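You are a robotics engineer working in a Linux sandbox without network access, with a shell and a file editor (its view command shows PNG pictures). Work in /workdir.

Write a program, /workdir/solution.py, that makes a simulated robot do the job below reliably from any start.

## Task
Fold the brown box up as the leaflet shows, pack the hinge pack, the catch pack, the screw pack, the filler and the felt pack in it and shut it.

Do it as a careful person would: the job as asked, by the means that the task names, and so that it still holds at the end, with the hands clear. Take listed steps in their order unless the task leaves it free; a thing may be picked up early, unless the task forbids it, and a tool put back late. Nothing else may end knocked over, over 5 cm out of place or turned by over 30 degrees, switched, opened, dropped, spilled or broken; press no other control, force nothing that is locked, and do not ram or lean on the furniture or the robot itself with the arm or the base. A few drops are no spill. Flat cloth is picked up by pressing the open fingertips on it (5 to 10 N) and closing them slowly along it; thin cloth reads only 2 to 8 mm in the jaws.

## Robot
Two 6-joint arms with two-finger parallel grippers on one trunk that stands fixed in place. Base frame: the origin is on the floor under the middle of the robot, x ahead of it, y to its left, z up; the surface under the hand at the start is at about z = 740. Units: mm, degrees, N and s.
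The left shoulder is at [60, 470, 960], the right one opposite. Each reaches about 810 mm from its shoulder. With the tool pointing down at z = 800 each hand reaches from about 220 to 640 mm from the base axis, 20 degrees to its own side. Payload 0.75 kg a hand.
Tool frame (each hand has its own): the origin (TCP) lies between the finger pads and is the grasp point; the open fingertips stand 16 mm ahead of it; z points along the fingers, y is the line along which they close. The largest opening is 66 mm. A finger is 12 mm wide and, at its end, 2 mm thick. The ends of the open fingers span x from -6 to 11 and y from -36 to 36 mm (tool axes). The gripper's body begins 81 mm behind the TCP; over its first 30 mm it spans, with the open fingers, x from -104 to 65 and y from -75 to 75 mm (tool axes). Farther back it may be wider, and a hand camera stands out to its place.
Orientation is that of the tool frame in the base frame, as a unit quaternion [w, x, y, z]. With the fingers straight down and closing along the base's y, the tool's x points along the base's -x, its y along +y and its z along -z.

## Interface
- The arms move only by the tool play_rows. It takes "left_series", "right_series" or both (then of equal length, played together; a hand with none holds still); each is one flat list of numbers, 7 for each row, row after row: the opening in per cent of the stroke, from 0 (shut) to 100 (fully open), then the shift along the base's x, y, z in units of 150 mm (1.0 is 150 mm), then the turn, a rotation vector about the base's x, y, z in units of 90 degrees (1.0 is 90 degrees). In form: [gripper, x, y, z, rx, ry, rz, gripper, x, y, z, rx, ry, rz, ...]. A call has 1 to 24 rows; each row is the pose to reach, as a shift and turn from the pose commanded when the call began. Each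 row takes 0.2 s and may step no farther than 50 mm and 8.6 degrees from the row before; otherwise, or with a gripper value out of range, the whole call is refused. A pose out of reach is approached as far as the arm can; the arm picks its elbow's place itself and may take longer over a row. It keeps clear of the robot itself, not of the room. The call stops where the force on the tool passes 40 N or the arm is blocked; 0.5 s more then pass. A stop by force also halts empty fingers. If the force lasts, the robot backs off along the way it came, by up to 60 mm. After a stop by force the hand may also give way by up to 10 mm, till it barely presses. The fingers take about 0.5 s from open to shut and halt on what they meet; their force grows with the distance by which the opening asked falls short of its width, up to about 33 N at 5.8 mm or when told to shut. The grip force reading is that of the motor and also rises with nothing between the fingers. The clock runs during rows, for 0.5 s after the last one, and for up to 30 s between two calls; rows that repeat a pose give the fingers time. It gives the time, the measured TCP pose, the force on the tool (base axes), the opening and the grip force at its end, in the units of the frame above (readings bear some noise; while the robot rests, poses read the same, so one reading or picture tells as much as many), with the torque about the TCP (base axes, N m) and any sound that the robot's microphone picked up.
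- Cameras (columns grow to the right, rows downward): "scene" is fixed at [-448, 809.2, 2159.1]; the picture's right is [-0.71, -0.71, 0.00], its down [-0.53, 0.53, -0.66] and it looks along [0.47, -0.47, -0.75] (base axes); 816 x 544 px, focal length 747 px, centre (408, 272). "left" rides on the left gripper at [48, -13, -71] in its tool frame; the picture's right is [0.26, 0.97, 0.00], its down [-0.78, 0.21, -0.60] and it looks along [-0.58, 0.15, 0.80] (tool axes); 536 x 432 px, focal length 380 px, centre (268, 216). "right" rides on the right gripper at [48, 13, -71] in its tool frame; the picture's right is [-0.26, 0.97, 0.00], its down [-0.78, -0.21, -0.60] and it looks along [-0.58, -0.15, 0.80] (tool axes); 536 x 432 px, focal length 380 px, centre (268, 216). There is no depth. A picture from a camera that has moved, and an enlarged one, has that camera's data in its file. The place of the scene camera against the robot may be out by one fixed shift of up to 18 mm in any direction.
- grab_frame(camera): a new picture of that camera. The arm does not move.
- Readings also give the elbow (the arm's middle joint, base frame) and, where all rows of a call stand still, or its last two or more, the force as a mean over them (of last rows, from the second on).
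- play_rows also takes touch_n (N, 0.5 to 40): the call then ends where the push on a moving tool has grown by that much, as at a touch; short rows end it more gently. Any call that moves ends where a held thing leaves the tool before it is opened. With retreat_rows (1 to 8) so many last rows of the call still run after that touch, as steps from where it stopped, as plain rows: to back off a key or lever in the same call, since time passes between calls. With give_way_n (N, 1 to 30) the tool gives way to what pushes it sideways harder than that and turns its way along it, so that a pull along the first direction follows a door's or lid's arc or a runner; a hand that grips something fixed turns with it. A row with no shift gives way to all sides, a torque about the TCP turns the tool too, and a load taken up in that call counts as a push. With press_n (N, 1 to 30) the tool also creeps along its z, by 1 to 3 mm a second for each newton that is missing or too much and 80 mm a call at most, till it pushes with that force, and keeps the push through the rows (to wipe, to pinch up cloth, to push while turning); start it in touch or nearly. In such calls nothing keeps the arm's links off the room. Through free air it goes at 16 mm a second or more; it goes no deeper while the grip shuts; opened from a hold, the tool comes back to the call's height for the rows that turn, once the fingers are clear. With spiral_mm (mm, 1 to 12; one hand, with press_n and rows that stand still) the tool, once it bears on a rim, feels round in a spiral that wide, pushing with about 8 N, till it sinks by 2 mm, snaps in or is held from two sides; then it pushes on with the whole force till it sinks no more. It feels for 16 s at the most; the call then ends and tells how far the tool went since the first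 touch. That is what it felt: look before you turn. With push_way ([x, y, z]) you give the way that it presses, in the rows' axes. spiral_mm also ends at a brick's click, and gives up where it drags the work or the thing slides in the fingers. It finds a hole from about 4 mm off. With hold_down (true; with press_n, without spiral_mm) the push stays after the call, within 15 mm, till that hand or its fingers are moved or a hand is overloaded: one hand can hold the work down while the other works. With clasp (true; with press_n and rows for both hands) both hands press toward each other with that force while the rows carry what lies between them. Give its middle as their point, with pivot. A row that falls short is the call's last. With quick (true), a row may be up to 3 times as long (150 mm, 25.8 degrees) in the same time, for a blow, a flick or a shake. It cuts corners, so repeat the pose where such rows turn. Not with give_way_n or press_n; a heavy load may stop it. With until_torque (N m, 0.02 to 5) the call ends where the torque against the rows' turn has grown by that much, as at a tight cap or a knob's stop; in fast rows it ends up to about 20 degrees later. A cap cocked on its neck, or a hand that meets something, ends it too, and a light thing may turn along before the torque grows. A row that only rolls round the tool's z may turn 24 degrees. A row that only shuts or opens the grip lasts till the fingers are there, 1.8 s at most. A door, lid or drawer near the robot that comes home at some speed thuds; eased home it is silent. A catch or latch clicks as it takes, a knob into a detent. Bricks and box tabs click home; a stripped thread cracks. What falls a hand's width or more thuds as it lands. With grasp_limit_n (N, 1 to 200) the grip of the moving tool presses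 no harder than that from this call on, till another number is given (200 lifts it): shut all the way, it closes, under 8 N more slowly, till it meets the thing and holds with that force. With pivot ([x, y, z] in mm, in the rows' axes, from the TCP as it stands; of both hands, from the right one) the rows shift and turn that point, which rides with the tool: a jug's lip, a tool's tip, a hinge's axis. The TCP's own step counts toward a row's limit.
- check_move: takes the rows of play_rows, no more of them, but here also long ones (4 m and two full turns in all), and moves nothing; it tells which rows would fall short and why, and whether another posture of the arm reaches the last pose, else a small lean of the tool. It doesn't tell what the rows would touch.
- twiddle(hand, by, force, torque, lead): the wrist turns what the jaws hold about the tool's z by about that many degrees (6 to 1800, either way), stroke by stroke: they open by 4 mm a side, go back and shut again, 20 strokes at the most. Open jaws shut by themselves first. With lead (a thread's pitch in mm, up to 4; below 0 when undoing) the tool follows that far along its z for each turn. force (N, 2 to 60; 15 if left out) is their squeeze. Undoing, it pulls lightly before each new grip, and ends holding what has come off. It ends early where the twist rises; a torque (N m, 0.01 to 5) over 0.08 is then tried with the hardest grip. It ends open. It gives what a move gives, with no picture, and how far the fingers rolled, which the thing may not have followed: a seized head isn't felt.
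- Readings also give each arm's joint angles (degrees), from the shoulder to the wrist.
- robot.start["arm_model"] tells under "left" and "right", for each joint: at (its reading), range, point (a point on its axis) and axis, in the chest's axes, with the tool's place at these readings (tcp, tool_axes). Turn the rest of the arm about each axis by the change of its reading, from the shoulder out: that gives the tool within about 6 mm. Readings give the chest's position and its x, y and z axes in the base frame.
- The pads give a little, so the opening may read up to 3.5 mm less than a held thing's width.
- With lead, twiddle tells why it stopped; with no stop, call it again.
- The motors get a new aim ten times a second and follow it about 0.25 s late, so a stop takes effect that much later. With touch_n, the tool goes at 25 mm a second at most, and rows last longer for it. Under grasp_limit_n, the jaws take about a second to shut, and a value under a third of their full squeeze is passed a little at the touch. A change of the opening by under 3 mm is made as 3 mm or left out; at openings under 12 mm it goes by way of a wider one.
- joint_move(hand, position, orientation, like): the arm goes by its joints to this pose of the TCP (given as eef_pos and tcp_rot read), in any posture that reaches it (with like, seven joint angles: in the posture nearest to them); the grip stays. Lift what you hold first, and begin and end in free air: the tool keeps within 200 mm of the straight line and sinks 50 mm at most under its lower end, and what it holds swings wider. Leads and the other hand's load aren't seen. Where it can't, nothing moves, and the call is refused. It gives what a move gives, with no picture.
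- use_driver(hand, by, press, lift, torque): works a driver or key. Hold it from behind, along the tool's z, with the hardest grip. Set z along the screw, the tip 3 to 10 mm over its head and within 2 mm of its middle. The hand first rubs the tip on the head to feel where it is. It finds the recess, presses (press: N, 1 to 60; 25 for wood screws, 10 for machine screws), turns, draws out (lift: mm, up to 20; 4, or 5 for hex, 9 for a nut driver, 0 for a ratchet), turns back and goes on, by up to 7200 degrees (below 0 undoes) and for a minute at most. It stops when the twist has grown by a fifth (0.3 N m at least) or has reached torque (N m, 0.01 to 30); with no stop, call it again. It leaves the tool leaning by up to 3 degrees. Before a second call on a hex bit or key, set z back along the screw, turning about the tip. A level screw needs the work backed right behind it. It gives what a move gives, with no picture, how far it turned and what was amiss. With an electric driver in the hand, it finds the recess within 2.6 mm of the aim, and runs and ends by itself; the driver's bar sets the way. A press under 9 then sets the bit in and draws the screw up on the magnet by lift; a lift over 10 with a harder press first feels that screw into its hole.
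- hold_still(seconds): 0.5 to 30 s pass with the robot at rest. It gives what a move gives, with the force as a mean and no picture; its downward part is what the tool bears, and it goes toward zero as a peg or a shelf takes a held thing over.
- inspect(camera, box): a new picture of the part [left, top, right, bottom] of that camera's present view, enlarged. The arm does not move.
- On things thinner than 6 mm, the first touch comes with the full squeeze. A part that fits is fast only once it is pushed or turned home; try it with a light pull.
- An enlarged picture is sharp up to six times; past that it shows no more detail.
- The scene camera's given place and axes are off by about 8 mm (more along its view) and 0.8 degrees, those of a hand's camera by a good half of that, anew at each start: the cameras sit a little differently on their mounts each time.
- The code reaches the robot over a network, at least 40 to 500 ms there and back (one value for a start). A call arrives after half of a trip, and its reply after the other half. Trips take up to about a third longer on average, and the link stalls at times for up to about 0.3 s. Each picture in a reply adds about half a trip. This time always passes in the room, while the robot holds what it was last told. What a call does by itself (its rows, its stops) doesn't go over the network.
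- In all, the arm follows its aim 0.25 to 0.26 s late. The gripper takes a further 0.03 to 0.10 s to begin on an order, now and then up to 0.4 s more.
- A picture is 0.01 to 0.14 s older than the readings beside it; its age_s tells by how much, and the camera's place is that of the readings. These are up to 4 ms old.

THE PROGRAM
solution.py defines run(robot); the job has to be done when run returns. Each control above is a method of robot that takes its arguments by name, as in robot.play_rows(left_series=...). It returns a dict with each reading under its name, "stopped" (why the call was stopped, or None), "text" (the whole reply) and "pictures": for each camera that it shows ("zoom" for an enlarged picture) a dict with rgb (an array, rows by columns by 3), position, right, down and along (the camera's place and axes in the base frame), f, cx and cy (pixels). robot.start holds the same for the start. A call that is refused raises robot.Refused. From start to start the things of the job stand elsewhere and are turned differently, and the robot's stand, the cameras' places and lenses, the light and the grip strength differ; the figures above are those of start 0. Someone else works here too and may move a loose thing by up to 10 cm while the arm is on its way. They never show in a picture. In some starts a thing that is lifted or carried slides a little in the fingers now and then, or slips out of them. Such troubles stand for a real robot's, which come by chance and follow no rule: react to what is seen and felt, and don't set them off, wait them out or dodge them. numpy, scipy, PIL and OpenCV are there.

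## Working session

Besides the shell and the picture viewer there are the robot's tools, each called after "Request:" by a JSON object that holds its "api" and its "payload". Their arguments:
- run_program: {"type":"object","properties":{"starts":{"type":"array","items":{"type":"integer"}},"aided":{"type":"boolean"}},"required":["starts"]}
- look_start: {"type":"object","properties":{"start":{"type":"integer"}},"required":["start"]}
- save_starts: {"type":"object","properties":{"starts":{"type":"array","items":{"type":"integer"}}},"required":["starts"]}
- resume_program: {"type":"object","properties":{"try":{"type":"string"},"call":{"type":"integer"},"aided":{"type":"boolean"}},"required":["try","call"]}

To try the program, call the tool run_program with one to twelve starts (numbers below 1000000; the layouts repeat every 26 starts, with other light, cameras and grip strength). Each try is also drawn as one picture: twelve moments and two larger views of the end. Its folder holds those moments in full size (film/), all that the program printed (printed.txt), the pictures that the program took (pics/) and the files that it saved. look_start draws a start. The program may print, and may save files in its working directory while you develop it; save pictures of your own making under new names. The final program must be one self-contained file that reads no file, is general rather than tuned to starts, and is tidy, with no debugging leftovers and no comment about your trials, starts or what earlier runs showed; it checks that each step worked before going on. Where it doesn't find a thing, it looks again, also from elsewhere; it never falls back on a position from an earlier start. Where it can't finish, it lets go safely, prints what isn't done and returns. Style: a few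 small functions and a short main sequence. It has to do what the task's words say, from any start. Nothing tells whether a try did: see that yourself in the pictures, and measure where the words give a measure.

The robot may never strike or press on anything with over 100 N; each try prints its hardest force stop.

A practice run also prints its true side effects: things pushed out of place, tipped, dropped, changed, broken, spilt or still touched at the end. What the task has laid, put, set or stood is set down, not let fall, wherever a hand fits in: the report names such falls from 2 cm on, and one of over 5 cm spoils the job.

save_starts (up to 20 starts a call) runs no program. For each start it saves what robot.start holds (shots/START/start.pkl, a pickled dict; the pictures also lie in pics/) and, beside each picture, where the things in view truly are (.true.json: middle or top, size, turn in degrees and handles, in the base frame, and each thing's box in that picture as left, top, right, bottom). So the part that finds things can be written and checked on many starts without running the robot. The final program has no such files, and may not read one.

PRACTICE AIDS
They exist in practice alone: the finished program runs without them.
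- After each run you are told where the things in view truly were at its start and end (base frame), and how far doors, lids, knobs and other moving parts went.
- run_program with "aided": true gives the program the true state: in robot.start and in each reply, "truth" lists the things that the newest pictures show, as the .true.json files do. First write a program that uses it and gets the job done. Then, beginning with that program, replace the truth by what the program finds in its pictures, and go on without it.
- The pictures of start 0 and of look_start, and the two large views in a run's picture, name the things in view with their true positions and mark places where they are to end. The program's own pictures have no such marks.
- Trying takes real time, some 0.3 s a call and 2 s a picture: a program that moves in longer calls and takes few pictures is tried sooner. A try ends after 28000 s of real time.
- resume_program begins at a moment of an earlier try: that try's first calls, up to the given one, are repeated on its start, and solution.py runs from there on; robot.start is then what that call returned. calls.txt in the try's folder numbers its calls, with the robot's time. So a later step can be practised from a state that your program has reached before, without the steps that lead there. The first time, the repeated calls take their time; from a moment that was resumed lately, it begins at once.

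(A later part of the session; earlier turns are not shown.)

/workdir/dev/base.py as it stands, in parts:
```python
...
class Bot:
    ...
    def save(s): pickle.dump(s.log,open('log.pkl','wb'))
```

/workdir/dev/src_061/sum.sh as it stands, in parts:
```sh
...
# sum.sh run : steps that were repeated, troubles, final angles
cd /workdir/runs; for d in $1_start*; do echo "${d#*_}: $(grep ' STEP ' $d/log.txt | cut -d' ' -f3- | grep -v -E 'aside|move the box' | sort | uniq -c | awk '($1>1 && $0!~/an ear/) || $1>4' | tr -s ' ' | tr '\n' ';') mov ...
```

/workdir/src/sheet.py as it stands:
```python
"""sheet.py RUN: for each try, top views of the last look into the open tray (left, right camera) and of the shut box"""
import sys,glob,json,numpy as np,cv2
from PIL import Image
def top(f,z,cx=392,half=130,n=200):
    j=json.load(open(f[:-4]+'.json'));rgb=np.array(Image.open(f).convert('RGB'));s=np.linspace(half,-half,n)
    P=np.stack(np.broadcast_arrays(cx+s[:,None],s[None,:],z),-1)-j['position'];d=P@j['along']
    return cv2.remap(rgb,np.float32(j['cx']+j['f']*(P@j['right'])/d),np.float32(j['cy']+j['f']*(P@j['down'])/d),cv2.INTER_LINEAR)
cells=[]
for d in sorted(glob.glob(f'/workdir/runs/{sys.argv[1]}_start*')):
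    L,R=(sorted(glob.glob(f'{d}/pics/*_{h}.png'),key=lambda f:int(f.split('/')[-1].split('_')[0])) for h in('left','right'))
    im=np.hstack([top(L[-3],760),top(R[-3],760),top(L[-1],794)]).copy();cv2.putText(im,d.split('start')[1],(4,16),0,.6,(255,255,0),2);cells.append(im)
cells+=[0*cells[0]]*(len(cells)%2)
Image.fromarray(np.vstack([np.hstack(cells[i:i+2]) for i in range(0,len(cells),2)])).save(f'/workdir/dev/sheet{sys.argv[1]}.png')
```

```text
truly, parts that move: brown box right front ear turns from 90 (shut) to 0 (open) degrees: -0 at the start, -41.8 to 139.8 on the way, 89.6 at the end; brown box lid turns from 90 (shut) to 0 (open) degrees: 0 at the start, -2.4 to 94.2 on the way, 94.1 at the end; brown box left lid wing turns from 90 (shut) to 0 (open) degrees: 0 at the start, 0 to 168.5 on the way, 100.1 at the end; brown box right side turns from 90 (shut) to 0 (open) degrees: 0 at the start, 0 to 150.1 on the way, 89.6 at the end; brown box lid flap turns from 90 (shut) to 0 (open) degrees: 0 at the start, -8 to 116.7 on the way, 84.2 at the end; brown box front wall turns from 90 (shut) to 0 (open) degrees: -0 at the start, -0 to 90.6 on the way, 89.5 at the end; brown box back wall turns from 90 (shut) to 0 (open) degrees: -0 at the start, -0.2 to 90.5 on the way, 87.8 at the end; brown box wall top turns from 90 (shut) to 0 (open) degrees: -0 at the start, -0.2 to 98.2 on the way, 88.8 at the end
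While trying to move the catch pack aside: the catch pack is not between the fingers

start 1110: the program ran to its end; ended at 1557 s after 772 calls; force stops 0; side effects: none; picture: runs/071_start1110/film.png
truly, at the start (base frame, mm): brown box middle [457.0, 59.0, 741.0], turned 161.0 degrees; hinge pack middle [641.0, 410.0, 750.0], turned -55.0 degrees; brown box inside top [457.0, 57.0, 743.0], turned 161.0 degrees; catch pack middle [391.0, -502.0, 750.0], turned -27.0 degrees; screw pack middle [359.0, 336.0, 750.0], turned -72.0 degrees; filler middle [579.0, -371.0, 750.0], turned -91.0 degrees; felt pack middle [709.0, -395.0, 749.0], turned 52.0 degrees; brown box right side middle [336.0, 101.0, 741.0], turned to 0.0 degrees (shut 90.0, open 0.0); brown box right front ear middle [378.0, 221.0, 741.0], turned to -0.0 degrees (shut 90.0, open 0.0); brown box lid middle [375.0, -179.0, 741.0], turned to 0.0 degrees (shut 90.0, open 0.0); brown box lid flap middle [336.0, -290.0, 741.0], turned to 0.0 degrees (shut 90.0, open 0.0); brown box right back ear middle [295.0, -20.0, 741.0], turned to 0.0 degrees (shut 90.0, open 0.0); brown box front wall middle [499.0, 180.0, 741.0], turned to -0.0 degrees (shut 90.0, open 0.0); brown box right lid wing middle [262.0, -143.0, 741.0], turned to 0.0 degrees (shut 90.0, open 0.0); brown box left lid wing middle [485.0, -221.0, 741.0], turned to 0.0 degrees (shut 90.0, open 0.0); brown box wall top middle [509.0, 208.0, 741.0], turned to -0.0 degrees (shut 90.0, open 0.0)
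truly, at the end (base frame, mm): brown box wall top middle [397.0, 100.0, 795.0], turned to 89.2 degrees (shut 90.0, open 0.0); brown box back wall middle [398.0, -101.0, 768.0], turned to 87.8 degrees (shut 90.0, open 0.0); brown box front wall middle [397.0, 104.0, 768.0], turned to 89.5 degrees (shut 90.0, open 0.0); brown box inner wall middle [397.0, 97.0, 769.0], turned to 91.3 degrees (shut 90.0, open 0.0); brown box lid middle [398.0, -5.0, 791.0], turned to 94.1 degrees (shut 90.0, open 0.0); brown box left lid wing middle [491.0, -2.0, 770.0], turned to 99.8 degrees (shut 90.0, open 0.0); brown box right lid wing middle [303.0, -3.0, 770.0], turned to 97.2 degrees (shut 90.0, open 0.0); brown box left side middle [499.0, 3.0, 768.0], turned to 89.6 degrees (shut 90.0, open 0.0)
truly, parts that move: brown box right side turns from 90 (shut) to 0 (open) degrees: 0 at the start, 0 to 148.6 on the way, 89.6 at the end; brown box right front ear turns from 90 (shut) to 0 (open) degrees: -0 at the start, -35.4 to 140.8 on the way, 89.6 at the end; brown box lid turns from 90 (shut) to 0 (open) degrees: 0 at the start, -2.4 to 94.1 on the way, 94.1 at the end; brown box lid flap turns from 90 (shut) to 0 (open) degrees: 0 at the start, -9.5 to 115.4 on the way, 84.3 at the end; brown box right back ear turns from 90 (shut) to 0 (open) degrees: 0 at the start, -35.4 to 144.1 on the way, 89.5 at the end; brown box front wall turns from 90 (shut) to 0 (open) degrees: -0 at the start, -0 to 90.6 on the way, 89.5 at the end; brown box right lid wing turns from 90 (shut) to 0 (open) degrees: 0 at the start, 0 to 162.8 on the way, 97.2 at the end; brown box left lid wing turns from 90 (shut) to 0 (open) degrees: 0 at the start, 0 to 166.9 on the way, 99.8 at the end
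While trying to move the filler aside: stopped in row 13 (right hand): the held thing left the tool; the commanded pose is now the measured one

start 1118: the program ran to its end; ended at 1830 s after 873 calls; force stops 0; side effects: none; picture: runs/071_start1118/film.png
truly, at the start (base frame, mm): brown box middle [432.0, -39.0, 741.0], turned 22.0 degrees; hinge pack middle [407.0, 461.0, 750.0], turned 33.0 degrees; brown box inside top [432.0, -38.0, 743.0], turned 22.0 degrees; catch pack middle [476.0, -358.0, 750.0], turned 123.0 degrees; screw pack middle [516.0, 342.0, 750.0], turned 31.0 degrees; filler middle [407.0, -471.0, 750.0], turned -64.0 degrees; felt pack middle [344.0, -310.0, 749.0], turned 24.0 degrees; brown box back wall middle [385.0, 80.0, 741.0], turned to -0.0 degrees (shut 90.0, open 0.0); brown box inner wall middle [501.0, -214.0, 741.0], turned to -0.0 degrees (shut 90.0, open 0.0); brown box wall top middle [491.0, -186.0, 741.0], turned to -0.0 degrees (shut 90.0, open 0.0); brown box lid middle [340.0, 194.0, 741.0], turned to -0.0 degrees (shut 90.0, open 0.0); brown box left back ear middle [266.0, 32.0, 741.0], turned to 0.0 degrees (shut 90.0, open 0.0); brown box left front ear middle [360.0, -205.0, 741.0], turned to -0.0 degrees (shut 90.0, open 0.0); brown box front wall middle [480.0, -159.0, 741.0], turned to -0.0 degrees (shut 90.0, open 0.0); brown box left lid wing middle [229.0, 154.0, 741.0], turned to 0.0 degrees (shut 90.0, open 0.0); brown box right back ear middle [504.0, 126.0, 741.0], turned to 0.0 degrees (shut 90.0, open 0.0)
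truly, at the end (base frame, mm): brown box wall top middle [390.0, -98.0, 795.0], turned to 89.9 degrees (shut 90.0, open 0.0); brown box back wall middle [392.0, 103.0, 768.0], turned to 88.9 degrees (shut 90.0, open 0.0); brown box front wall middle [390.0, -101.0, 768.0], turned to 89.5 degrees (shut 90.0, open 0.0); brown box inner wall middle [390.0, -95.0, 768.0], turned to 90.6 degrees (shut 90.0, open 0.0); brown box lid middle [391.0, 7.0, 791.0], turned to 93.0 degrees (shut 90.0, open 0.0); brown box left lid wing middle [297.0, 5.0, 770.0], turned to 97.8 degrees (shut 90.0, open 0.0); brown box right side middle [492.0, 0.0, 768.0], turned to 89.5 degrees (shut 90.0, open 0.0); brown box left side middle [289.0, 2.0, 768.0], turned to 89.5 degrees (shut 90.0, open 0.0)
truly, parts that move: brown box back wall turns from 90 (shut) to 0 (open) degrees: -0 at the start, -0.1 to 90.5 on the way, 88.9 at the end; brown box inner wall turns from 90 (shut) to 0 (open) degrees: -0 at the start, -0 to 110.2 on the way, 90.6 at the end; brown box wall top turns from 90 (shut) to 0 (open) degrees: -0 at the start, -0.2 to 98.2 on the way, 89.9 at the end; brown box lid turns from 90 (shut) to 0 (open) degrees: -0 at the start, -2.4 to 93 on the way, 93 at the end; brown box left back ear turns from 90 (shut) to 0 (open) degrees: 0 at the start, -44.8 to 148.1 on the way, 89.5 at the end; brown box left front ear turns from 90 (shut) to 0 (open) degrees: -0 at the start, -44.9 to 144.8 on the way, 89.6 at the end; brown box front wall turns from 90 (shut) to 0 (open) degrees: -0 at the start, -0 to 90.5 on the way, 89.5 at the end; brown box left lid wing turns from 90 (shut) to 0 (open) degrees: 0 at the start, 0 to 163.4 on the way, 97.8 at the end
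While trying to pack the screw pack: the screw pack is not between the fingers
```

```bash
cd /workdir; python3 src/sheet.py 071; ls runs/071_start1049/pics/*.png | sed 's/.*\///;s/.png//' | tr '\n' ' ' | tail -c 1300
```

```text
000_left 000_right 000_scene 006_left 010_left 014_left 018_left 022_left 026_left 030_left 034_left 038_left 042_left 047_right 051_right 055_right 059_right 063_right 067_right 071_right 075_right 078_right 082_right 087_left 089_right 093_left 095_right 098_left 100_right 1010_left 1012_right 1023_left 1025_right 104_right 119_right 134_right 151_left 153_right 170_left 172_right 214_left 216_right 239_left 241_right 283_left 285_right 326_left 328_right 346_left 348_right 366_left 368_right 384_left 386_right 402_left 404_right 421_left 423_right 484_left 486_right 495_left 497_right 508_left 510_right 560_left 562_right 575_left 577_right 611_left 613_right 646_left 648_right 658_left 660_right 671_left 673_right 703_left 705_right 716_left 718_right 730_left 732_right 765_left 767_right 794_left 796_right 809_left 811_right 823_left 825_right 838_left 840_right 843_left 857_left 859_right 862_left 865_left 867_right 871_left 884_left 886_right 889_right 904_left 906_right 909_left 925_left 927_right 930_right 943_left 945_right 948_right 960_left 962_right 
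```

View /workdir/dev/sheet071.png

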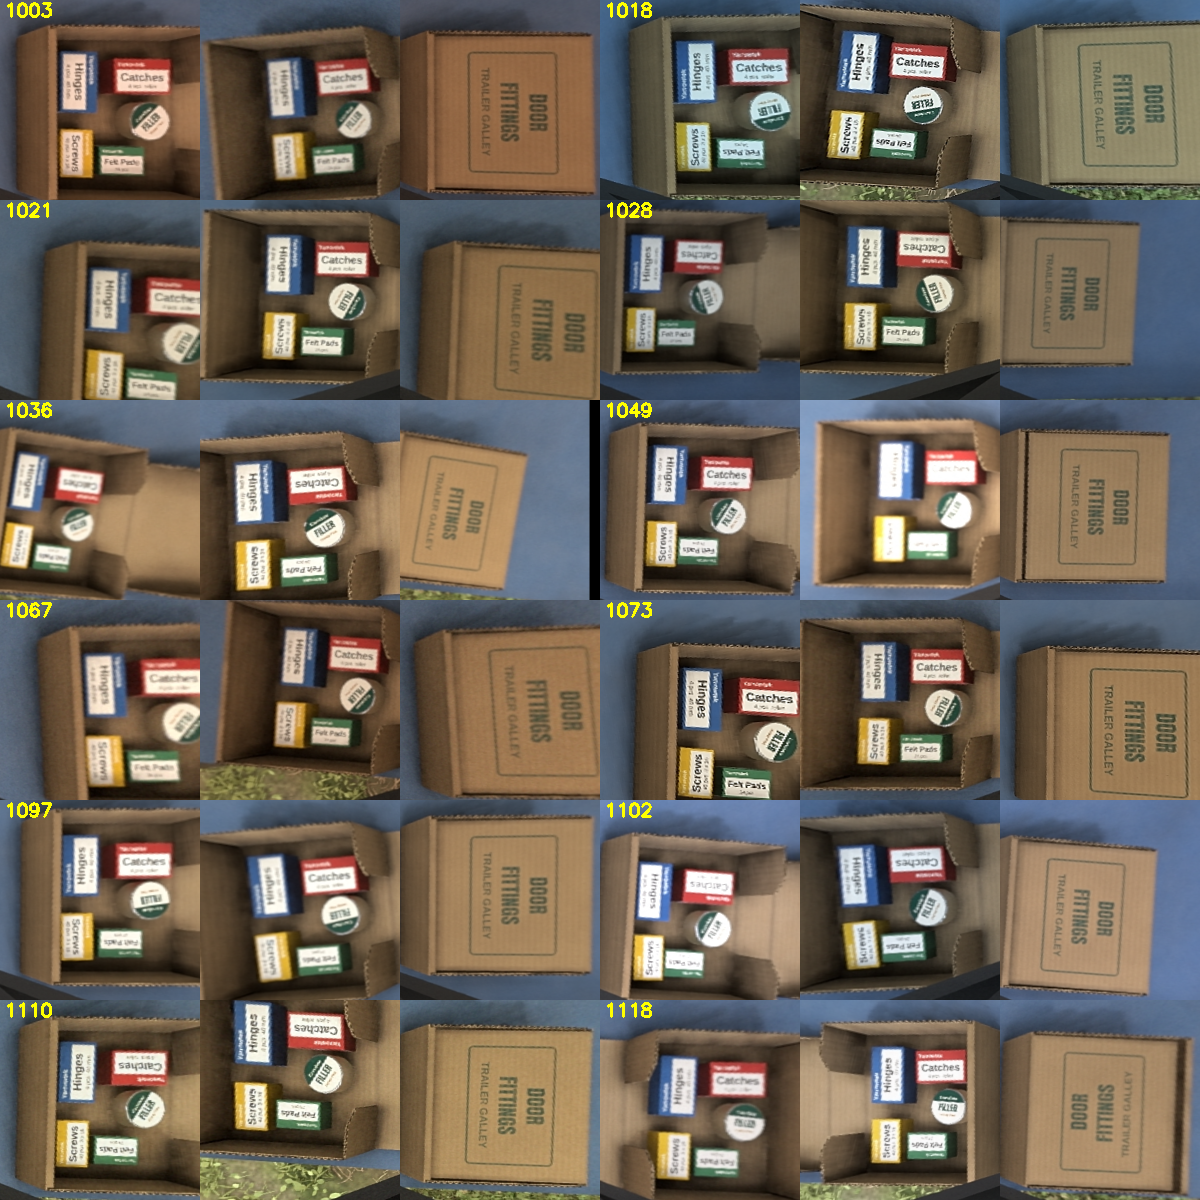

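```bash
cd /workdir && cmp solution.py runs/071_start1049/solution.py && cmp solution.py runs/064_start193/solution.py && echo same && grep -nE '#dev|open\(|pickle|truth|FAKE|log\(REC|import os|/workdir' solution.py; python3 -m pyflakes solution.py 2>/dev/null; awk 'length>120' solution.py | wc -l; cat runs/064_start*/printed.txt runs/071_start*/printed.txt | sed 's/(the readings.*//' | cut -c1-130; python3 -c "
from PIL import Image
a=[Image.open('/workdir/runs/071_start1049/pics/%s.png'%n).convert('RGB') for n in ('1023_left','1025_right')]
im=Image.new('RGB',(1072,432));im.paste(a[0],(0,0));im.paste(a[1],(536,0));im.save('/workdir/dev/a.png')"
```

```text
same
0
While trying to move the catch pack aside: the catch pack is not between the fingers
While trying to fold the far side: stopped in row 3 (left hand): the force on the tool passed its limit at 40 N 
While trying to pack the filler: stopped in row 5 (right hand): the held thing left the tool; the commanded pose is now the measur
While trying to move the box: stopped in row 4 (right hand): the force on the tool passed its limit at 40 N 
While trying to pack the catch pack: the catch pack is not between the fingers
While trying to move the hinge pack aside: the hinge pack is not between the fingers
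While trying to roll the front wall: the rolled wall is not between the fingers
While trying to move the box: stopped in row 4 (right hand): the force on the tool passed its limit at 40 N 
While trying to pack the catch pack: the catch pack is not between the fingers
While trying to pack the hinge pack: the hinge pack is not between the fingers
While trying to move the screw pack aside: the screw pack is not between the fingers
While trying to fold the flap: stopped in row 9 (right hand): the force on the tool passed its limit at 40 N 
While trying to move the catch pack aside: the catch pack is not between the fingers
While trying to move the filler aside: stopped in row 13 (right hand): the held thing left the tool; the commanded pose is now the
While trying to pack the screw pack: the screw pack is not between the fingers
```

View /workdir/dev/a.png

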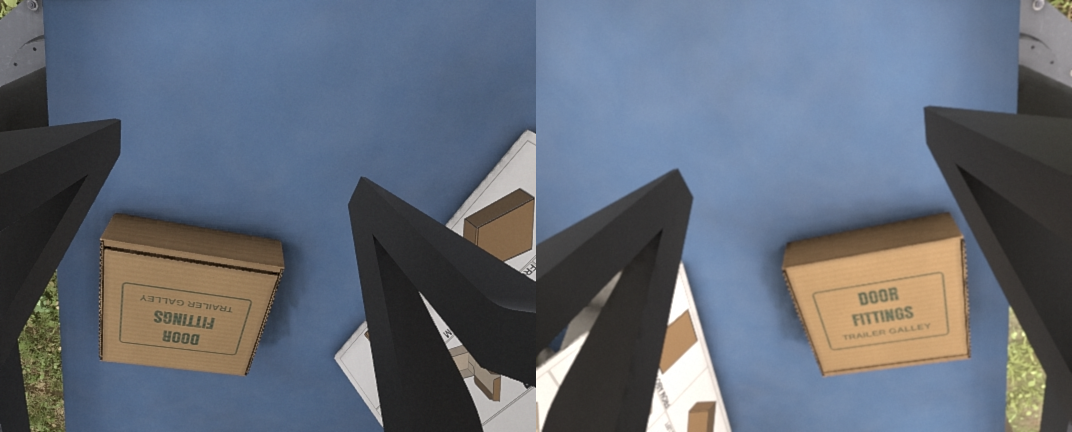

